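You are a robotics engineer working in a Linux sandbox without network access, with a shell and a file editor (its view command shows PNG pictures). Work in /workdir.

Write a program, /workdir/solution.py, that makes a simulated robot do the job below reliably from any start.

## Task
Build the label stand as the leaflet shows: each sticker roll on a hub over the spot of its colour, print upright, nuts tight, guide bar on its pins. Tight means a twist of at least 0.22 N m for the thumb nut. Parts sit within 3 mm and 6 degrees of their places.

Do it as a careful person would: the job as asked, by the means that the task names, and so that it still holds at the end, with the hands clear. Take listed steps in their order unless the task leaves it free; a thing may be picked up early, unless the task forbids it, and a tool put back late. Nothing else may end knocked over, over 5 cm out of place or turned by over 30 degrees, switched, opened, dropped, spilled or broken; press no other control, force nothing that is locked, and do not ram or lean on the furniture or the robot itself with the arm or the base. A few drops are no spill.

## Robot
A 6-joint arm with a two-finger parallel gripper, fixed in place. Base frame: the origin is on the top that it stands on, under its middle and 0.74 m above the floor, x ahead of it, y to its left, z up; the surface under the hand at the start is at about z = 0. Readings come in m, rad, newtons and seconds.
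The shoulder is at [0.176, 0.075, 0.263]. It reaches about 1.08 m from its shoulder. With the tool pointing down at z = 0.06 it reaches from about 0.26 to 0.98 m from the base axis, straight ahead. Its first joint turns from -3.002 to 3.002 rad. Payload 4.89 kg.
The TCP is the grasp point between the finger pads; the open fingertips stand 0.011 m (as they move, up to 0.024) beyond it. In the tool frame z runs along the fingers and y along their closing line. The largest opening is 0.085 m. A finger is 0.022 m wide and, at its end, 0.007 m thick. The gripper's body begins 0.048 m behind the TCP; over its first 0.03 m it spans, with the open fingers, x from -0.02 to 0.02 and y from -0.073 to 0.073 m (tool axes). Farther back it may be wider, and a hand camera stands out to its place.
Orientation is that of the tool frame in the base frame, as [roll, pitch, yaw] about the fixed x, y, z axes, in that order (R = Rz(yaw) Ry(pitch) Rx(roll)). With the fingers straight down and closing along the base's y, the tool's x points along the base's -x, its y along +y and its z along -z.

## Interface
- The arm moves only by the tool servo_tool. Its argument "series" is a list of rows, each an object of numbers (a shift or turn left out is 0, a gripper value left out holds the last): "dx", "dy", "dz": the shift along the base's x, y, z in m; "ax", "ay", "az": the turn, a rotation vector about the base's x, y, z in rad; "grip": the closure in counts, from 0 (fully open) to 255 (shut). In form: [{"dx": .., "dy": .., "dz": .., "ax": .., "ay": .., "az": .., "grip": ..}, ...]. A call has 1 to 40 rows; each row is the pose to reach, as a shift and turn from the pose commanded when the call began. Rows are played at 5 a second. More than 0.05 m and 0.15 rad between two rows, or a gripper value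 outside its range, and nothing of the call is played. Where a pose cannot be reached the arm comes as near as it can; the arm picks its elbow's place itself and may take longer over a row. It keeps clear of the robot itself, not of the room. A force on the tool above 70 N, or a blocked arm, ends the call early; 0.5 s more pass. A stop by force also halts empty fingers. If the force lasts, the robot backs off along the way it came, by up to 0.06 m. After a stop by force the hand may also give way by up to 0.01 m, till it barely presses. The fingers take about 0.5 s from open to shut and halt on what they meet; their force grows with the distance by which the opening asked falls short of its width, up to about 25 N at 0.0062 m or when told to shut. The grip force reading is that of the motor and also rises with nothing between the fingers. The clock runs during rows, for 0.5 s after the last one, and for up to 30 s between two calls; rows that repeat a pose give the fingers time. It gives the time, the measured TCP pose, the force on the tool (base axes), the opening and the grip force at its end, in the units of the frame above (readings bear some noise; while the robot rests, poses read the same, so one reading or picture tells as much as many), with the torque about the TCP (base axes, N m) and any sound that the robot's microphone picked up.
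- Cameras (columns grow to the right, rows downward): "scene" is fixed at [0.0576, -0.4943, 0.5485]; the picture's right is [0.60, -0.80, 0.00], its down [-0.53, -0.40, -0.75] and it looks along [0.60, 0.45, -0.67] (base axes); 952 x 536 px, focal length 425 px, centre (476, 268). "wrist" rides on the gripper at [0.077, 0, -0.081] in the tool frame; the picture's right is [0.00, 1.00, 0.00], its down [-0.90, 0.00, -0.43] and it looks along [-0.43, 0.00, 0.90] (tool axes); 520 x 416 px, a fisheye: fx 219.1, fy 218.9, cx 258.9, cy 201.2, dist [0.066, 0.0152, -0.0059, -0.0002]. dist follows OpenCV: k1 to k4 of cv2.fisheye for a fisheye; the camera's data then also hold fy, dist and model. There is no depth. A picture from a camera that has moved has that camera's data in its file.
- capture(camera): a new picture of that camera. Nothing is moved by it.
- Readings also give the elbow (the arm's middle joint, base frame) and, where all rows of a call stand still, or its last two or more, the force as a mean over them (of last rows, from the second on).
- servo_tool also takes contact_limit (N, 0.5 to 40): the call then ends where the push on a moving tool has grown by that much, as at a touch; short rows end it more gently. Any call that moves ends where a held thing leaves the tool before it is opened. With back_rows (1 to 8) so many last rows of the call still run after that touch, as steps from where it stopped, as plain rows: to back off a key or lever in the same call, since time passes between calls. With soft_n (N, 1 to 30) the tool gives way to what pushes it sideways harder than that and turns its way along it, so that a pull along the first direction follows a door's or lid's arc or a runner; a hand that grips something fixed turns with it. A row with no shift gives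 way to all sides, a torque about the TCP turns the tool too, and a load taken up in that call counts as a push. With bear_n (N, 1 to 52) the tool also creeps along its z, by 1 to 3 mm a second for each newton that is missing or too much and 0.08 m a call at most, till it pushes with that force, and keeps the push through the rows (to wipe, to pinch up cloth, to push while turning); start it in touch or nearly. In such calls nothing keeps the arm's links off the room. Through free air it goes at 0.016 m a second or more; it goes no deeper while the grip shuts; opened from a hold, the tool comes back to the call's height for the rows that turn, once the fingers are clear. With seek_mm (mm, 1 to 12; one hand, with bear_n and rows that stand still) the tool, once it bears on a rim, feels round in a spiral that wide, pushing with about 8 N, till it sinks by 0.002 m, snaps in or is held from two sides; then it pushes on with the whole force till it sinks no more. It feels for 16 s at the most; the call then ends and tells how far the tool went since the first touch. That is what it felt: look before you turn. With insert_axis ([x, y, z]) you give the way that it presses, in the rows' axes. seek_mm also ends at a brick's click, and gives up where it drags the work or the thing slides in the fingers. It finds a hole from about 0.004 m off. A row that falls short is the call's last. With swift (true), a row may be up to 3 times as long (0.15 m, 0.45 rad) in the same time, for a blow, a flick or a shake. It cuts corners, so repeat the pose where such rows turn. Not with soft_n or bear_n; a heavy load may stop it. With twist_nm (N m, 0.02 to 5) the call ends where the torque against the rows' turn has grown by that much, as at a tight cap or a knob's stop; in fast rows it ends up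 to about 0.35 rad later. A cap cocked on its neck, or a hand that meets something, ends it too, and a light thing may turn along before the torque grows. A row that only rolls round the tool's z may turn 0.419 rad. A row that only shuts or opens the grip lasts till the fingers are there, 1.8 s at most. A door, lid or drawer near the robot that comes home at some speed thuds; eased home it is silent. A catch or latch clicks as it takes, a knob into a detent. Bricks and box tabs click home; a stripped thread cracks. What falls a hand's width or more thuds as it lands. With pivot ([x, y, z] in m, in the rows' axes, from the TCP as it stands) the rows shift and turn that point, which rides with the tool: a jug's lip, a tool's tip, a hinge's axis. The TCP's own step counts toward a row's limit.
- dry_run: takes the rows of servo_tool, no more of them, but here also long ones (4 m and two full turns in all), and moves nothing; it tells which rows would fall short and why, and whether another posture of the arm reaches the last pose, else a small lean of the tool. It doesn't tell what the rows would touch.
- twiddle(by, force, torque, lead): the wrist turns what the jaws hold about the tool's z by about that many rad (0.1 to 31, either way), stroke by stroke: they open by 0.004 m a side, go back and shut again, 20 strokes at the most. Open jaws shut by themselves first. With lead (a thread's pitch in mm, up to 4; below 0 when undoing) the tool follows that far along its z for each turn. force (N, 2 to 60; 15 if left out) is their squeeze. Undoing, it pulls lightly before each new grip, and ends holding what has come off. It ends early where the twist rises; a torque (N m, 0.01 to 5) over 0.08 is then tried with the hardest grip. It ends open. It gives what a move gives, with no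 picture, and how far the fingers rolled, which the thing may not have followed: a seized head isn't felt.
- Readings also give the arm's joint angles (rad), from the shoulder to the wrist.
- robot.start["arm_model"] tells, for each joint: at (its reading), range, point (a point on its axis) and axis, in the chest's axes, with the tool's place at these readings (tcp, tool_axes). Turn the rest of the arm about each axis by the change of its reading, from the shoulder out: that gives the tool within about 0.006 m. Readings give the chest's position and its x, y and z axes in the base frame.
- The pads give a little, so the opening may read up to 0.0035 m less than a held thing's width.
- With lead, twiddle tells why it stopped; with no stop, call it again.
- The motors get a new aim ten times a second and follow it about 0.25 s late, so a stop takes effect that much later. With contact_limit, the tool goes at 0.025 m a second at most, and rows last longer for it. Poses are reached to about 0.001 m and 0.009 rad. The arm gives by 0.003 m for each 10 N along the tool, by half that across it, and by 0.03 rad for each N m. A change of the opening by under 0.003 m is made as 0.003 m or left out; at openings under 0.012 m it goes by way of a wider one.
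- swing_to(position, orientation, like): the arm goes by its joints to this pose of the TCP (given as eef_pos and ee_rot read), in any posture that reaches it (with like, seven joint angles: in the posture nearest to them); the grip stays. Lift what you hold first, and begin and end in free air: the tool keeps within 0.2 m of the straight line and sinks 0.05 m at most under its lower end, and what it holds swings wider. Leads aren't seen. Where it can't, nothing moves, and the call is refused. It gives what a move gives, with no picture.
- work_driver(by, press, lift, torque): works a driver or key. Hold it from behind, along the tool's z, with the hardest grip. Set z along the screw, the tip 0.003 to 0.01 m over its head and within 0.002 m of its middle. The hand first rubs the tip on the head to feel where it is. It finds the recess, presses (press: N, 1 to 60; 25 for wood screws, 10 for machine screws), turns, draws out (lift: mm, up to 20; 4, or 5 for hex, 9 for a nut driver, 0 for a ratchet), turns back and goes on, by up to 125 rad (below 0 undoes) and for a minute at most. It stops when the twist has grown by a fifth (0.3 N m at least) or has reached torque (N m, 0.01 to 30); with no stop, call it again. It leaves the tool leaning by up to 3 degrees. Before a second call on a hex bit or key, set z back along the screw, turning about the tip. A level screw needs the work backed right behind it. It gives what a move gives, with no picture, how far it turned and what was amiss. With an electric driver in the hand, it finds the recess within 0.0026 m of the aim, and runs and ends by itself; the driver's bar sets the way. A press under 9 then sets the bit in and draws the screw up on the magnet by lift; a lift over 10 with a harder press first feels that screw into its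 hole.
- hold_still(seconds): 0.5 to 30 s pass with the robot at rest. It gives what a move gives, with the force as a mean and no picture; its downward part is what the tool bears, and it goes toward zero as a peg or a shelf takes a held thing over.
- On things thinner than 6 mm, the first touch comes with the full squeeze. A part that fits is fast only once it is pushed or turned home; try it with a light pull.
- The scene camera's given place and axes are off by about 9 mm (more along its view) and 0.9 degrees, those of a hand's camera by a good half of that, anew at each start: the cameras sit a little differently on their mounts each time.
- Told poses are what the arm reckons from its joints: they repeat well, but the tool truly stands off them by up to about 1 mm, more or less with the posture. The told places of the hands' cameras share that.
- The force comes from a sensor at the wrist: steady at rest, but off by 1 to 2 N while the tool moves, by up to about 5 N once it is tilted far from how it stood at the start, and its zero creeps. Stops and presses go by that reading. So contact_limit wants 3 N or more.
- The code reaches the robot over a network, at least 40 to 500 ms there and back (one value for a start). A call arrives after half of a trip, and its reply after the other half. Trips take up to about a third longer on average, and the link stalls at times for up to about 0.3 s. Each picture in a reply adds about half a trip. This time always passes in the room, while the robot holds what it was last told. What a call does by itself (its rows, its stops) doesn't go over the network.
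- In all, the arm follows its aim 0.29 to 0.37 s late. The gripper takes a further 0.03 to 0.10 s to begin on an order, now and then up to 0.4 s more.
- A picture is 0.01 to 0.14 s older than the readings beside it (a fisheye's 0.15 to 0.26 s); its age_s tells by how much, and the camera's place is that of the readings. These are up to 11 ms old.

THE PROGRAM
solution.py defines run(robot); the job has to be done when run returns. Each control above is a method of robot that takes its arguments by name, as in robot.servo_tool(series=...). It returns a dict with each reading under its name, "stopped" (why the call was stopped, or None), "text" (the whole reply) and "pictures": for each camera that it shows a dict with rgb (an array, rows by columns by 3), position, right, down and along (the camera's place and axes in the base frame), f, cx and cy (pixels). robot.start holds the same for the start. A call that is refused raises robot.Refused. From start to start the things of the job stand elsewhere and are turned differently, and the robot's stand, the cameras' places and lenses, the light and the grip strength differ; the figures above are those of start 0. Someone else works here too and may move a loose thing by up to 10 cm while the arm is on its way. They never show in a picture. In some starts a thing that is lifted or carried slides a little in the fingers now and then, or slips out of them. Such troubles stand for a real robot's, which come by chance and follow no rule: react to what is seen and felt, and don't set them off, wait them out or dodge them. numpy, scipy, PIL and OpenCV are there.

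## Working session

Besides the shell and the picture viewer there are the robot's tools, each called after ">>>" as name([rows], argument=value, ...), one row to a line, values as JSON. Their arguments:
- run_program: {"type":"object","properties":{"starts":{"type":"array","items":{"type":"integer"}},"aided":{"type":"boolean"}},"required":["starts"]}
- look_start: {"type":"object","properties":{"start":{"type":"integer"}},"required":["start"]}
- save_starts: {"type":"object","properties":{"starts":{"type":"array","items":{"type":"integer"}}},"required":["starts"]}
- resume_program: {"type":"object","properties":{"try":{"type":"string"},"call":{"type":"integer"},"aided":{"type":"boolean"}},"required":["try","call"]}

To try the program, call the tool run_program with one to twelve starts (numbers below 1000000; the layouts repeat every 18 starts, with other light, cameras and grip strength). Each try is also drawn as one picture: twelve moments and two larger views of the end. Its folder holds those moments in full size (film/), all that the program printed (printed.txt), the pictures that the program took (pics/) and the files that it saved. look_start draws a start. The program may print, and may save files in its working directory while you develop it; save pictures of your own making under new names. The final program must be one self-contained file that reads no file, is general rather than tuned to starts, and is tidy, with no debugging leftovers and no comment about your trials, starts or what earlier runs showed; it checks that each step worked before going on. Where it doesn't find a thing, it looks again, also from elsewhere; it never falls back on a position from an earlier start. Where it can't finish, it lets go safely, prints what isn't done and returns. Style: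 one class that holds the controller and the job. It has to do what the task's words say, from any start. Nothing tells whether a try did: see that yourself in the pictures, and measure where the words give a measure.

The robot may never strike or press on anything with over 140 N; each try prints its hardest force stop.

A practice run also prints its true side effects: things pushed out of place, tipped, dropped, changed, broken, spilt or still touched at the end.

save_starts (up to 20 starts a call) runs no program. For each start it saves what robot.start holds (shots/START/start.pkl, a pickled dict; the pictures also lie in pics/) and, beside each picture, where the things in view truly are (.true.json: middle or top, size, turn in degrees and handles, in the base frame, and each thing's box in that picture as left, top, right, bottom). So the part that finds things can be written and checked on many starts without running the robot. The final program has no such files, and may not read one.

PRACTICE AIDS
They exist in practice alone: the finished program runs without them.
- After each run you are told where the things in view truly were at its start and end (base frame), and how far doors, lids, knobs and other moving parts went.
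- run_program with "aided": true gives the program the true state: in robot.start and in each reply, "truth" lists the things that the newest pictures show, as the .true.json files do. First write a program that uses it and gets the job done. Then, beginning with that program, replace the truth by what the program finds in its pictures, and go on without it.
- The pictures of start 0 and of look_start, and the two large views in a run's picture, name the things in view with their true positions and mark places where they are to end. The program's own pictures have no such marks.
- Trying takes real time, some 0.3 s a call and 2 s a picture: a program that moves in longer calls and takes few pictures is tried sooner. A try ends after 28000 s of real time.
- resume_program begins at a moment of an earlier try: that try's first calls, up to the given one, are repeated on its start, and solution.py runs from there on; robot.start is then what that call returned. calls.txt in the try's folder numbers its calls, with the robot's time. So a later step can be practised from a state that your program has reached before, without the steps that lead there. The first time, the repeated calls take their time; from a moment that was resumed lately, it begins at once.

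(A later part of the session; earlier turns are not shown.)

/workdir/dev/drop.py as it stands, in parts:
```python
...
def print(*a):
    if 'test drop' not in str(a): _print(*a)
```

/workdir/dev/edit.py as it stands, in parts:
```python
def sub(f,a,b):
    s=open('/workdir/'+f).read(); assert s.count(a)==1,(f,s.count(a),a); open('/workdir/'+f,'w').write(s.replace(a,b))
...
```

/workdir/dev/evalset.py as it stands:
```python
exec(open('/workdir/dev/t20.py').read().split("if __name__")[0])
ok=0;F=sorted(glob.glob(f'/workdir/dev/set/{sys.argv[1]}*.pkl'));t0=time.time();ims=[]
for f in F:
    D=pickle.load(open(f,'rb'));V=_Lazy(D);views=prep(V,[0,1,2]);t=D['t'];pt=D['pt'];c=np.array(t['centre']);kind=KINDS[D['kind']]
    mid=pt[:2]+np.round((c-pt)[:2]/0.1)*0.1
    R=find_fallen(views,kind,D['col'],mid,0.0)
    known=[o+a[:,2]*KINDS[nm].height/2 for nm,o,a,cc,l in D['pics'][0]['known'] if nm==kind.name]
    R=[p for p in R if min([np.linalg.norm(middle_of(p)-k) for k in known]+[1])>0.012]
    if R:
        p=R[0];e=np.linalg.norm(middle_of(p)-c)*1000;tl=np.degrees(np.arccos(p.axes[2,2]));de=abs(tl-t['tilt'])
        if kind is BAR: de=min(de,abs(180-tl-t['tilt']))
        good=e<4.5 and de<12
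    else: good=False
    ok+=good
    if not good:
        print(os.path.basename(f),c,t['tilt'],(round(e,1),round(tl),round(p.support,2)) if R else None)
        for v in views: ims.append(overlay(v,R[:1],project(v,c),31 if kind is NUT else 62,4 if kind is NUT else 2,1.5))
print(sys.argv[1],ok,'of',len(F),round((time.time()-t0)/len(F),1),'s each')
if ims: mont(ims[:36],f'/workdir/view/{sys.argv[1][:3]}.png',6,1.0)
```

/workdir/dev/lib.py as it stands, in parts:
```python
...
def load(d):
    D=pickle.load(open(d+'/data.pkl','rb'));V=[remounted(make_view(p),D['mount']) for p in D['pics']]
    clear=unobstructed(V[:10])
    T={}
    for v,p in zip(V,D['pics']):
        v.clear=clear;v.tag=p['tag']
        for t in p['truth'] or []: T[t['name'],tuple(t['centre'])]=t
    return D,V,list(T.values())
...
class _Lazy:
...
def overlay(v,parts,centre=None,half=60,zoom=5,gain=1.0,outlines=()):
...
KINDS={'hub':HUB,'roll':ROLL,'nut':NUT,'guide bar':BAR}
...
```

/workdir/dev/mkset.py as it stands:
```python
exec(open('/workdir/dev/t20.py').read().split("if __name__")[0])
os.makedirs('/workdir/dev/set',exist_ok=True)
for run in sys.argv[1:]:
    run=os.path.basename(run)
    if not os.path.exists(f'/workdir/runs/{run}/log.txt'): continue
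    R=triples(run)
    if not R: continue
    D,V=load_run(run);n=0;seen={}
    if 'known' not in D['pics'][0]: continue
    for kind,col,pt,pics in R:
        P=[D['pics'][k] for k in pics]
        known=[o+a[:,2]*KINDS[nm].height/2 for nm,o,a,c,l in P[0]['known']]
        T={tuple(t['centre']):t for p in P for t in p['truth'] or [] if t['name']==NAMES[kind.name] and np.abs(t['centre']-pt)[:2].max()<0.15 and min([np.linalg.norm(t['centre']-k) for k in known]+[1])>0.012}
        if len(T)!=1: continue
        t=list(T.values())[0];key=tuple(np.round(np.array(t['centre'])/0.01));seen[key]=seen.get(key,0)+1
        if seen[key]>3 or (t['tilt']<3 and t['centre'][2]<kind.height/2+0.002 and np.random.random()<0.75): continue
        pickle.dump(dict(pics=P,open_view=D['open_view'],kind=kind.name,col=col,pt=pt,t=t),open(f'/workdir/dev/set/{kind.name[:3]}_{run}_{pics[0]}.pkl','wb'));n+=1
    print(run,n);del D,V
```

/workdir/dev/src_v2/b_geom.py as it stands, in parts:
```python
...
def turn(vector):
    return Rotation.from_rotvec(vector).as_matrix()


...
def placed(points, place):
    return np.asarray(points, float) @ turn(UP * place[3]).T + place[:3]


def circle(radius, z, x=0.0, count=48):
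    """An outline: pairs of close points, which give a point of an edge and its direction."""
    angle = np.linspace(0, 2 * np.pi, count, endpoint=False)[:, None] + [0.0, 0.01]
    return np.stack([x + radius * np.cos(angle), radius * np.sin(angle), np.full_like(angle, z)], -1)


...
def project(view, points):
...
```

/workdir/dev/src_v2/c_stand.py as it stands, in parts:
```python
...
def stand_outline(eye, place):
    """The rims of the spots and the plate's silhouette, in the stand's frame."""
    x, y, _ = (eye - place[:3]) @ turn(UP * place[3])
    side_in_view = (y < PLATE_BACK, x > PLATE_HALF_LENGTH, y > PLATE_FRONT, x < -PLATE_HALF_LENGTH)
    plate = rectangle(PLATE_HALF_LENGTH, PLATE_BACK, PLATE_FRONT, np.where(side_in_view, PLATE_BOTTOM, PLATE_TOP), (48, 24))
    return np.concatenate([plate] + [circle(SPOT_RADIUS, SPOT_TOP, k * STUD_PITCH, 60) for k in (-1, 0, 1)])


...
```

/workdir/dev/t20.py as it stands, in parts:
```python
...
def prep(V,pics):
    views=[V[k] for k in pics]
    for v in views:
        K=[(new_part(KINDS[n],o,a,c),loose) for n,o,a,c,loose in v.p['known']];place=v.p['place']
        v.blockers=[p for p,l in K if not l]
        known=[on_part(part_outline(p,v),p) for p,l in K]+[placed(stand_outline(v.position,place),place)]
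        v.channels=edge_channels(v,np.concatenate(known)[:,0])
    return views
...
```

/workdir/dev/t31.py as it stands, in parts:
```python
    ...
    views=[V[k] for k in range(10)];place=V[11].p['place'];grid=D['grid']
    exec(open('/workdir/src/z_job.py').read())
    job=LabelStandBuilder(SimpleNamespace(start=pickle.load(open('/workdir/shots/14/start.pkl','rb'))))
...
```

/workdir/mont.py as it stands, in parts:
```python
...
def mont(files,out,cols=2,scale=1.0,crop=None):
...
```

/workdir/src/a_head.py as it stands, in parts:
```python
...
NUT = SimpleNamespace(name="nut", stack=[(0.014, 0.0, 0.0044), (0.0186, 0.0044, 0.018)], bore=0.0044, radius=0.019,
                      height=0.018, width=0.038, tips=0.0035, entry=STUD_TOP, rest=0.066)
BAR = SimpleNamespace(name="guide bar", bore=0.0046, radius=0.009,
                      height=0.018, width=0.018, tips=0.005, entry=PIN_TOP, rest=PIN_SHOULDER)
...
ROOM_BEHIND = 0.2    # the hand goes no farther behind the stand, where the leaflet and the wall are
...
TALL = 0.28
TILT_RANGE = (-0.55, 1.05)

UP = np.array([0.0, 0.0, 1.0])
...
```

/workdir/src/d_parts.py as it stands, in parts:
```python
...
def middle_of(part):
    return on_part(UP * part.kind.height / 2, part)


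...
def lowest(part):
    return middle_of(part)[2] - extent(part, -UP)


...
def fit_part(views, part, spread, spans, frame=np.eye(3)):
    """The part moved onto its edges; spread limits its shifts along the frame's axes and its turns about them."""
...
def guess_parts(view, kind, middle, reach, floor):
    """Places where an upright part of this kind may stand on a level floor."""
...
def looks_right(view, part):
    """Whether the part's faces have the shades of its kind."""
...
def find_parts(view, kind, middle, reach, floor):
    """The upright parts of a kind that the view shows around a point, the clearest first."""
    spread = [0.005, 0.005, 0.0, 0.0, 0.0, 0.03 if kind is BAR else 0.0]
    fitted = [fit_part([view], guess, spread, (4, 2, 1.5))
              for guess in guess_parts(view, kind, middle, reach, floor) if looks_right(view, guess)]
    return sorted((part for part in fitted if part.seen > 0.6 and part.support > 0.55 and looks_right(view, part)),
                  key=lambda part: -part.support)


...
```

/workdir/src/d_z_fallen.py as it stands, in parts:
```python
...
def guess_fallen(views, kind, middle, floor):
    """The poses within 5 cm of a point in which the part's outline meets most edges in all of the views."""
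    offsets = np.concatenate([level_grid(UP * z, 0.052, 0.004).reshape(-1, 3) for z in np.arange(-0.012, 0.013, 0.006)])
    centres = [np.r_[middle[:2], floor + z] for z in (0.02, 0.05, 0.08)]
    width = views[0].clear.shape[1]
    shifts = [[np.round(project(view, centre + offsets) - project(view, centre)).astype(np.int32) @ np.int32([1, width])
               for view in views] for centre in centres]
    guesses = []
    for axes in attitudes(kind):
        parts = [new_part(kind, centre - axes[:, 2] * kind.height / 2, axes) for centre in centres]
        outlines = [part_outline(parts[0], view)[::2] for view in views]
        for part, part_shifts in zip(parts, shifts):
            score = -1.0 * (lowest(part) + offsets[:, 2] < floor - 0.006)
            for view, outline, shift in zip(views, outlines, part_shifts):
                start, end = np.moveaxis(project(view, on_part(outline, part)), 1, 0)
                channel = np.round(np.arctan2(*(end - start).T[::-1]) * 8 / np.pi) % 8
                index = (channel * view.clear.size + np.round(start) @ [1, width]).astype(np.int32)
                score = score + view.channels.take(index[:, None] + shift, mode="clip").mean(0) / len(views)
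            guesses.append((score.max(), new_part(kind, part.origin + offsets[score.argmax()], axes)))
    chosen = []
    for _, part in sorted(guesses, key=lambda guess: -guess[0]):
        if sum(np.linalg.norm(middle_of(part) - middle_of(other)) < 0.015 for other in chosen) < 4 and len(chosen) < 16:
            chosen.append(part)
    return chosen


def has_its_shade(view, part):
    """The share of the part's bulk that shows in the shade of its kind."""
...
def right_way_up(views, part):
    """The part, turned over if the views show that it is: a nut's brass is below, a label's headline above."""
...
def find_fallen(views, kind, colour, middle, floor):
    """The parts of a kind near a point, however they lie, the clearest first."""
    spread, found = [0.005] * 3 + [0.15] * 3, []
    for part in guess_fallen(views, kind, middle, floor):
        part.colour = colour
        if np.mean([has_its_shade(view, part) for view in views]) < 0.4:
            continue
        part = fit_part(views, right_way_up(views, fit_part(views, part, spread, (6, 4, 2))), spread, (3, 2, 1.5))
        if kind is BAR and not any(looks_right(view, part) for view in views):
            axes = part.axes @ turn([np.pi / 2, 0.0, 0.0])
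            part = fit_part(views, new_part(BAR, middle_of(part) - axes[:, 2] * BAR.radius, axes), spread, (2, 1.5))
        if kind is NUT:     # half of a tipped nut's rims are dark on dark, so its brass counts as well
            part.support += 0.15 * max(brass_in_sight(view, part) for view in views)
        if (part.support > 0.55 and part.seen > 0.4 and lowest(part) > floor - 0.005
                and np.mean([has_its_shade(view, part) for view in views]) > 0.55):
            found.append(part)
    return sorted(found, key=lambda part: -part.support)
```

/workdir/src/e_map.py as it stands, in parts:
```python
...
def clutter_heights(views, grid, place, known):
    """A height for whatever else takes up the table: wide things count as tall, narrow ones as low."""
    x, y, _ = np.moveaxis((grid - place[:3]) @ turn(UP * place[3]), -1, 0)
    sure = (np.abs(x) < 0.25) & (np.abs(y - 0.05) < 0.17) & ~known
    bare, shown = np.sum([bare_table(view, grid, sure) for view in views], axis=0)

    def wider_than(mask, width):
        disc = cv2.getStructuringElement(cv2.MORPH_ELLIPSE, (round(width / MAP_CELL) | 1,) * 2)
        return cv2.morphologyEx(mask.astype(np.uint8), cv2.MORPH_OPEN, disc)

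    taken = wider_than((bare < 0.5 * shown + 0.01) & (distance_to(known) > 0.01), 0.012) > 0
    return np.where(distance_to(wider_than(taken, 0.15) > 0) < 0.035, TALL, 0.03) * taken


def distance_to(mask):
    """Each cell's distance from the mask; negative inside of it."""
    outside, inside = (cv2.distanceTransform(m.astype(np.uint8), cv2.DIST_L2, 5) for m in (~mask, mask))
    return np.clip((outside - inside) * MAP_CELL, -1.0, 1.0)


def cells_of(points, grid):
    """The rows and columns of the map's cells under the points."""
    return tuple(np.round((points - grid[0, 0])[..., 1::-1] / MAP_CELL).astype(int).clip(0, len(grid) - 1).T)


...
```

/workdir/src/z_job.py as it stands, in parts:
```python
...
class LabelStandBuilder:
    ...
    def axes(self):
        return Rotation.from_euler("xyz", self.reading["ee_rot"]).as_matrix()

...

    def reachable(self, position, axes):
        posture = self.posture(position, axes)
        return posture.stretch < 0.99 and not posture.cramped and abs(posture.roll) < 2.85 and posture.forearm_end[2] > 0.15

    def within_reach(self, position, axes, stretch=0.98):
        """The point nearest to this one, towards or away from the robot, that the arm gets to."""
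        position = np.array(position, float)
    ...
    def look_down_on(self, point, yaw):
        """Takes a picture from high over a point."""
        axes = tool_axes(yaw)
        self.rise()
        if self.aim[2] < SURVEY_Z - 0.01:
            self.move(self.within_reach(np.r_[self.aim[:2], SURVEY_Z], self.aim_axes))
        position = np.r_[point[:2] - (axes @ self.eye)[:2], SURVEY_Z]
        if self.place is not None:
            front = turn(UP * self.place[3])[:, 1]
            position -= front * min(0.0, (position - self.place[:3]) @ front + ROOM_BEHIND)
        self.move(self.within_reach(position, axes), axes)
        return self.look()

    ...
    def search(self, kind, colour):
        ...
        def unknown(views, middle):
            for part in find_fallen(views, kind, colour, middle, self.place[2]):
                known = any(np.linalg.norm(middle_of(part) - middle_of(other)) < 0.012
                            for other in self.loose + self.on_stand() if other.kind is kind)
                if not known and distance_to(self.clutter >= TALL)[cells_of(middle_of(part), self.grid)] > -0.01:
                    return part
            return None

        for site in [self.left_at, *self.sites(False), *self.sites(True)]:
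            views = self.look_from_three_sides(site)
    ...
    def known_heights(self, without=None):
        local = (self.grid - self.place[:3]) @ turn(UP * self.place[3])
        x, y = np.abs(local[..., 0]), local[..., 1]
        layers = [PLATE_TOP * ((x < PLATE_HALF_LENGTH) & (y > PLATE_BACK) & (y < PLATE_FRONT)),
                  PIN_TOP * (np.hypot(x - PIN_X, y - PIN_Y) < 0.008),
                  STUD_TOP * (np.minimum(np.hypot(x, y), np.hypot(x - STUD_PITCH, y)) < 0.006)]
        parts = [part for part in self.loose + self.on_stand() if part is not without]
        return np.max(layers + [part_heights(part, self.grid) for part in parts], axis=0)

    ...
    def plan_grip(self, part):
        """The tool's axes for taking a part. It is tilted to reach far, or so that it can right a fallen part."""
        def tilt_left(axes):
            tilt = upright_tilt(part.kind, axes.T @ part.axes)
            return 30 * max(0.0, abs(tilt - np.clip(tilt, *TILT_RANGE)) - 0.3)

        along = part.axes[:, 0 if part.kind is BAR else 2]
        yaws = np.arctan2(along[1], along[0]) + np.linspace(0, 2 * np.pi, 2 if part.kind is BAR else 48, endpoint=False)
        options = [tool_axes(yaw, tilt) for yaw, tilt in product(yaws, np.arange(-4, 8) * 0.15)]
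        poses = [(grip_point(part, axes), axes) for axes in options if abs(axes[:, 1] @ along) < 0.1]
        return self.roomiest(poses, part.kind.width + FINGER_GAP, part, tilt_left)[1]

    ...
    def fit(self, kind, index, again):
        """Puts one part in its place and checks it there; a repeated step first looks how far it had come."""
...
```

```bash
cd /workdir && python3 - <<'E'
s=open('dev/mkset.py').read()
s=s.replace("if len(T)!=1: continue\n        t=list(T.values())[0]","if not T: continue\n        t=max(T.values(),key=lambda t:t['tilt'])").replace("seen[key]>3","seen[key]>5")
open('dev/mkset.py','w').write(s)
s=open('dev/evalset.py').read()
s=s.replace("    if R:\n","    others=[u['centre'] for q in D['pics'] for u in q['truth'] if u['name']==t['name'] and u['centre']!=t['centre']]\n    R=[p for p in R if min([np.linalg.norm(middle_of(p)-k) for k in others]+[1])>0.012]\n    if R:\n",1)
open('dev/evalset.py','w').write(s)
E
python3 dev/mkset.py runs/020_* runs/014_* 2>&1 | tr '\n' ';'; rm dev/set/gui_0{11,14}*; ls dev/set | cut -c1-3 | sort | uniq -c
(python3 dev/evalset.py nut > /tmp/n.txt &) ; python3 dev/evalset.py hub;  sleep 60; cat /tmp/n.txt
```

```text
020_start14 17;020_start6 10;020_start7 17;020_start9 14;014_start14 6;014_start6 9;014_start7 26;014_start9 29;     19 gui
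     45 hub
     54 nut
     46 rol
hub_014_start6_15.pkl [ 0.524 -0.378  0.029] 90 None
hub 44 of 45 5.4 s each
nut_011_start7_128.pkl [ 0.522 -0.184  0.032] 90 None
nut_011_start7_132.pkl [ 0.522 -0.184  0.032] 90 None
nut_014_start7_158.pkl [ 0.533 -0.178  0.031] 90 None
nut_020_start9_150.pkl [ 0.721 -0.144  0.018] 90 None
nut 50 of 54 4.0 s each
```

View /workdir/view/rol.png

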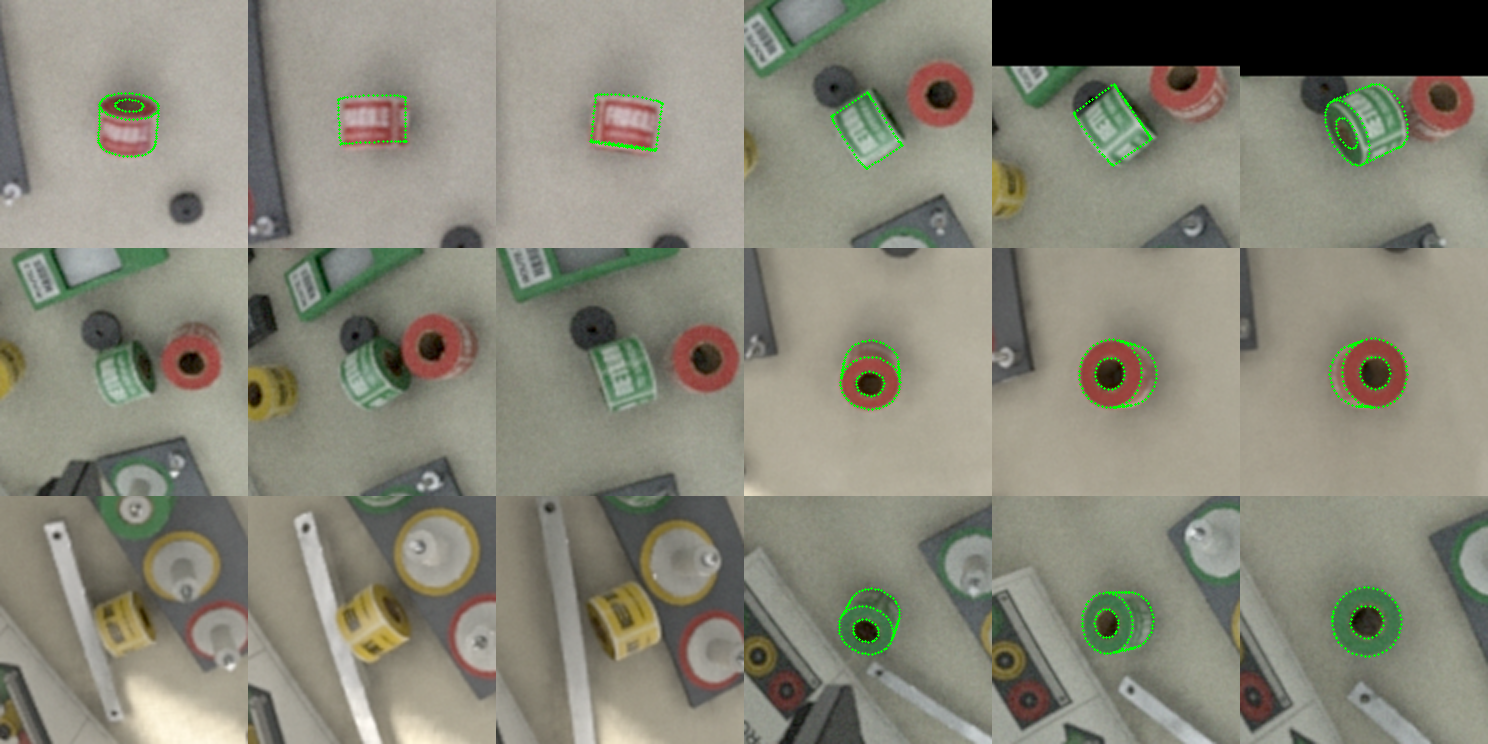

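```bash
cd /workdir && cat dev/edit.py; python3 - <<'E'
exec(open('dev/edit.py').read())
sub('src/d_z_fallen.py','''        if sum(np.linalg.norm(middle_of(part) - middle_of(other)) < 0.015 for other in chosen) < 4 and len(chosen) < 16:
            chosen.append(part)
    return chosen''','''        rivals = [other for other in chosen if np.linalg.norm(middle_of(part) - middle_of(other)) < 0.015]
        if len(rivals) < 5 and (kind is BAR or all(part.axes[:, 2] @ other.axes[:, 2] < 0.92 for other in rivals)):
            chosen.append(part)
    return chosen[:20]''')
E
cat > dev/one.py <<'E'
exec(open('/workdir/dev/t20.py').read().split("if __name__")[0])
ims=[]
for n in sys.argv[1:]:
    D=pickle.load(open(f'/workdir/dev/set/{n}.pkl','rb'));V=_Lazy(D);views=prep(V,[0,1,2]);t=D['t'];pt=D['pt'];c=np.array(t['centre']);kind=KINDS[D['kind']]
    mid=pt[:2]+np.round((c-pt)[:2]/0.1)*0.1;spread=[0.005]*3+[0.15]*3;R=[]
    for k,g in enumerate(guess_fallen(views,kind,mid,0.0)):
        g.colour=D['col'];s0=np.mean([has_its_shade(v,g) for v in views])
        p=fit_part(views,right_way_up(views,fit_part(views,g,spread,(6,4,2))),spread,(3,2,1.5))
        R.append((k,p.support,p.seen,s0,np.mean([has_its_shade(v,p) for v in views]),np.linalg.norm(middle_of(g)-c)*1000,np.linalg.norm(middle_of(p)-c)*1000,np.degrees(np.arccos(p.axes[2,2])),lowest(p)*1000,p))
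    R.sort(key=lambda r:r[6]);print(n,c-np.r_[mid,0],t['tilt'])
    for r in R[:3]: print('   ',np.round(r[:-1],2))
    for v in views: ims.append(overlay(v,[R[0][-1]],project(v,c),41,3,1.5))
mont(ims,'/workdir/view/a.png',6,1.0)
E
python3 dev/one.py rol_014_start14_53 rol_014_start7_87 nut_020_start9_150 nut_011_start7_128 nut_014_start7_158 hub_014_start6_15
```

```text
def sub(f,a,b):
    s=open('/workdir/'+f).read(); assert s.count(a)==1,(f,s.count(a),a); open('/workdir/'+f,'w').write(s.replace(a,b))
def between(f,a,b,new):
    s=open('/workdir/'+f).read(); i=s.index(a); j=s.index(b,i+1) if b else len(s); open('/workdir/'+f,'w').write(s[:i]+new+s[j:])
rol_014_start14_53 [-0.0223 -0.0064  0.026 ] 90
    [ 4.    0.61  1.    0.77  0.73  2.94  3.04 88.91 -4.11]
    [ 3.    0.35  1.    0.65  0.67  2.94  4.64 24.49 -4.98]
    [ 2.    0.32  1.    0.48  0.82  8.38  4.89 70.82 -9.95]
rol_014_start7_87 [ 0.0276 -0.0391  0.027 ] 90
    [ 1.    0.52  1.    1.    1.    1.4   6.61 77.37 -2.65]
    [ 0.    0.5   1.    1.    1.    1.4   6.67 77.53 -3.01]
    [  4.     0.3    1.     1.     1.     5.1    7.14 149.66   2.84]
nut_020_start9_150 [-0.0009 -0.0004  0.018 ] 90
    [ 3.    0.59  1.    1.    1.    4.12  0.99 91.05 -1.01]
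    [ 9.    0.56  1.    0.78  1.   21.67  1.04 92.17 -1.3 ]
    [10.    0.47  1.    0.65  1.   21.67  2.45 96.87 -1.92]
nut_011_start7_128 [-0.0039  0.0224  0.032 ] 90
    [ 3.    0.35  0.9   1.    1.   12.78  5.57 34.24 11.42]
    [ 8.    0.3   1.    1.    1.    7.33  6.32 70.56 13.15]
    [  0.     0.22   0.9    0.96   1.    25.51   6.64 136.94   8.46]
nut_014_start7_158 [ 0.0007 -0.0014  0.031 ] 90
    [ 6.    0.37  0.95  1.    1.    5.68  4.83 75.86 15.67]
    [ 0.    0.45  1.    1.    0.99  3.72  4.98 74.77 15.67]
    [ 1.    0.29  1.    0.99  0.97  6.15  5.28 38.3  12.85]
hub_014_start6_15 [-0.026   0.0254  0.029 ] 90
    [  9.     0.45   1.     1.     1.     6.85   9.87 110.31  18.07]
    [ 1.    0.36  1.    1.    1.    4.45 10.8  78.72  6.27]
    [12.    0.19  1.    1.    1.   14.39 12.27 62.33 -7.3 ]
```

View /workdir/view/a.png

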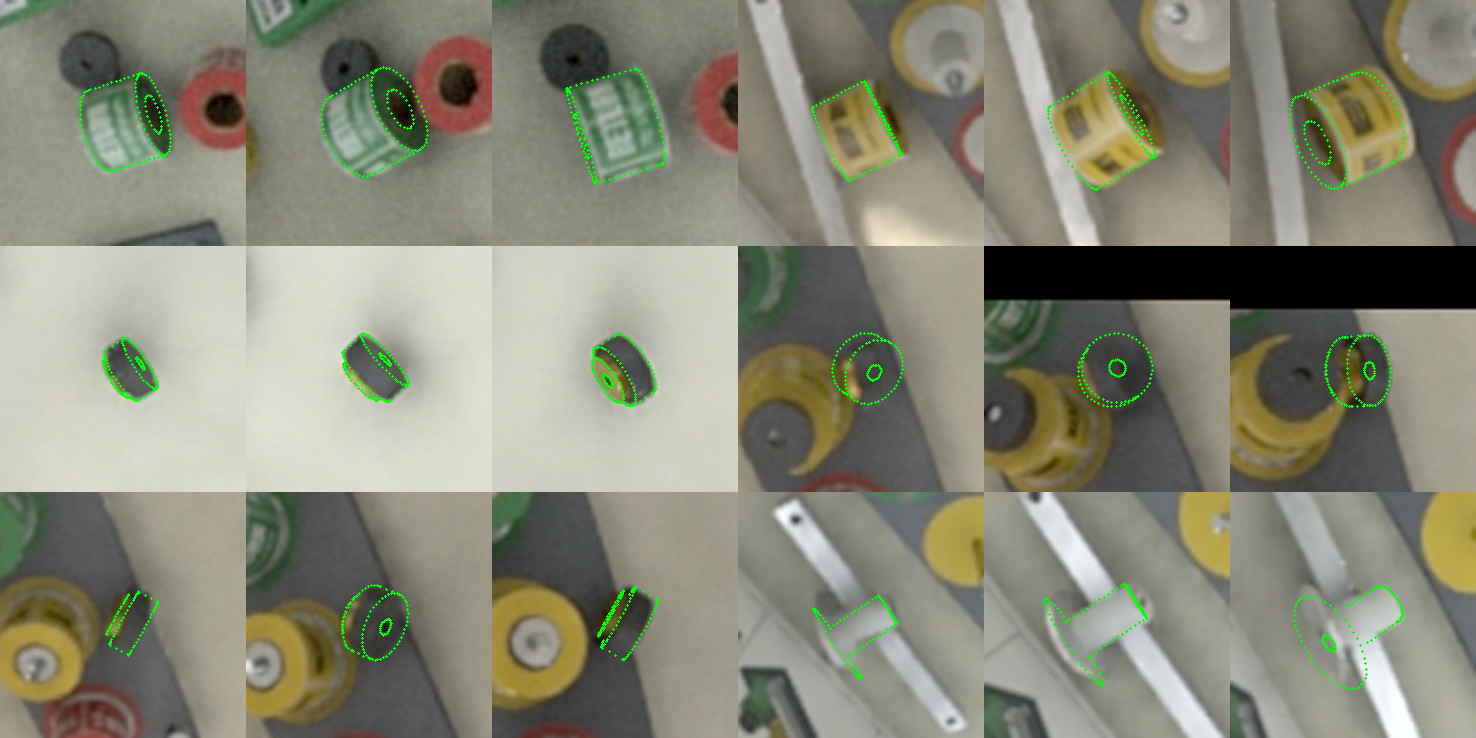

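```bash
cd /workdir && python3 - <<'E'
exec(open('dev/edit.py').read())
sub('src/d_z_fallen.py','''        part = fit_part(views, right_way_up(views, fit_part(views, part, spread, (6, 4, 2))), spread, (3, 2, 1.5))
''','''        part = max((fit_part(views, part, spread, spans) for spans in ((6, 4, 2), (2,))), key=lambda fit: fit.support)
        part = fit_part(views, right_way_up(views, part), spread, (3, 2, 1.5))
''')
sub('src/a_head.py','TILT_RANGE = (-0.55, 1.05)','TILT_RANGE = (-0.6, 1.05)')
sub('src/z_job.py','product(yaws, np.arange(-4, 8) * 0.15)','product(yaws, np.linspace(*TILT_RANGE, 12))')
sub('src/d_parts.py','''              for guess in guess_parts(view, kind, middle, reach, floor) if looks_right(view, guess)]''','''              for guess in guess_parts(view, kind, middle, reach, floor) if kind is NUT or looks_right(view, guess)]''')
sub('src/z_job.py','''                if not known and distance_to(self.clutter >= TALL)[cells_of(middle_of(part), self.grid)] > -0.01:
                    return part
            return None

''','''                cell = cells_of(middle_of(part), self.grid)
                borne = distance_to(heights > lowest(part) - 0.012)[cell] < kind.radius + 0.01
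                if borne and not known and distance_to(self.clutter >= TALL)[cell] > -0.01:
                    return part
            return None

        heights = np.maximum(self.known_heights(), self.clutter * (self.clutter < TALL))
''')
E
(python3 dev/evalset.py nut > /tmp/n.txt; python3 dev/evalset.py gui >> /tmp/n.txt &) & python3 dev/evalset.py rol;  sleep 100; cat /tmp/n.txt
```

```text
rol_011_start8_138.pkl [0.106 0.623 0.027] 90 (np.float64(6.9), 88, np.float64(0.63))
rol_014_start14_50.pkl [ 0.308 -0.19   0.026] 90 None
rol_014_start7_117.pkl [ 0.684 -0.08   0.02 ] 180 (np.float64(0.5), 2, np.float64(0.83))
rol_020_start14_70.pkl [ 0.445 -0.355  0.02 ] 180 (np.float64(1.6), 3, np.float64(0.8))
rol 42 of 46 7.7 s each
nut_011_start7_128.pkl [ 0.522 -0.184  0.032] 90 None
nut_011_start7_132.pkl [ 0.522 -0.184  0.032] 90 None
nut 52 of 54 5.9 s each
```

```bash
cd /workdir && python3 - <<'E'
exec(open('dev/edit.py').read())
sub('src/z_job.py','''    def reachable(self, position, axes):
        posture = self.posture(position, axes)
        return posture.stretch < 0.99 and not posture.cramped and abs(posture.roll) < 2.85 and posture.forearm_end[2] > 0.15
''','''    def reachable(self, position, axes):
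        posture = self.posture(position, axes)
        joints = unplaced([posture.forearm_end, position - self.arm.hand * axes[:, 2]], self.place)
        return (posture.stretch < 0.99 and not posture.cramped and abs(posture.roll) < 2.85
                and posture.forearm_end[2] > 0.15 and joints[:, 1].min() > -ROOM_BEHIND - 0.09)
''')
sub('src/b_geom.py','''def circle(radius''','''def unplaced(points, place):
    return (points - place[:3]) @ turn(UP * place[3])


def circle(radius''')
sub('src/c_stand.py','x, y, _ = (eye - place[:3]) @ turn(UP * place[3])','x, y, _ = unplaced(eye, place)')
sub('src/e_map.py','np.moveaxis((grid - place[:3]) @ turn(UP * place[3]), -1, 0)','np.moveaxis(unplaced(grid, place), -1, 0)')
sub('src/z_job.py','local = (self.grid - self.place[:3]) @ turn(UP * self.place[3])','local = unplaced(self.grid, self.place)')
sub('src/z_job.py','''            front = turn(UP * self.place[3])[:, 1]
            position -= front * min(0.0, (position - self.place[:3]) @ front + ROOM_BEHIND)
''','''            x, y, z = unplaced(position, self.place)
            position = placed([x, max(y, -ROOM_BEHIND), z], self.place)
''')
E
./build.sh dev/trace.py; cat /tmp/n.txt
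```

```text
built
nut_011_start7_128.pkl [ 0.522 -0.184  0.032] 90 None
nut_011_start7_132.pkl [ 0.522 -0.184  0.032] 90 None
nut 52 of 54 5.9 s each
```

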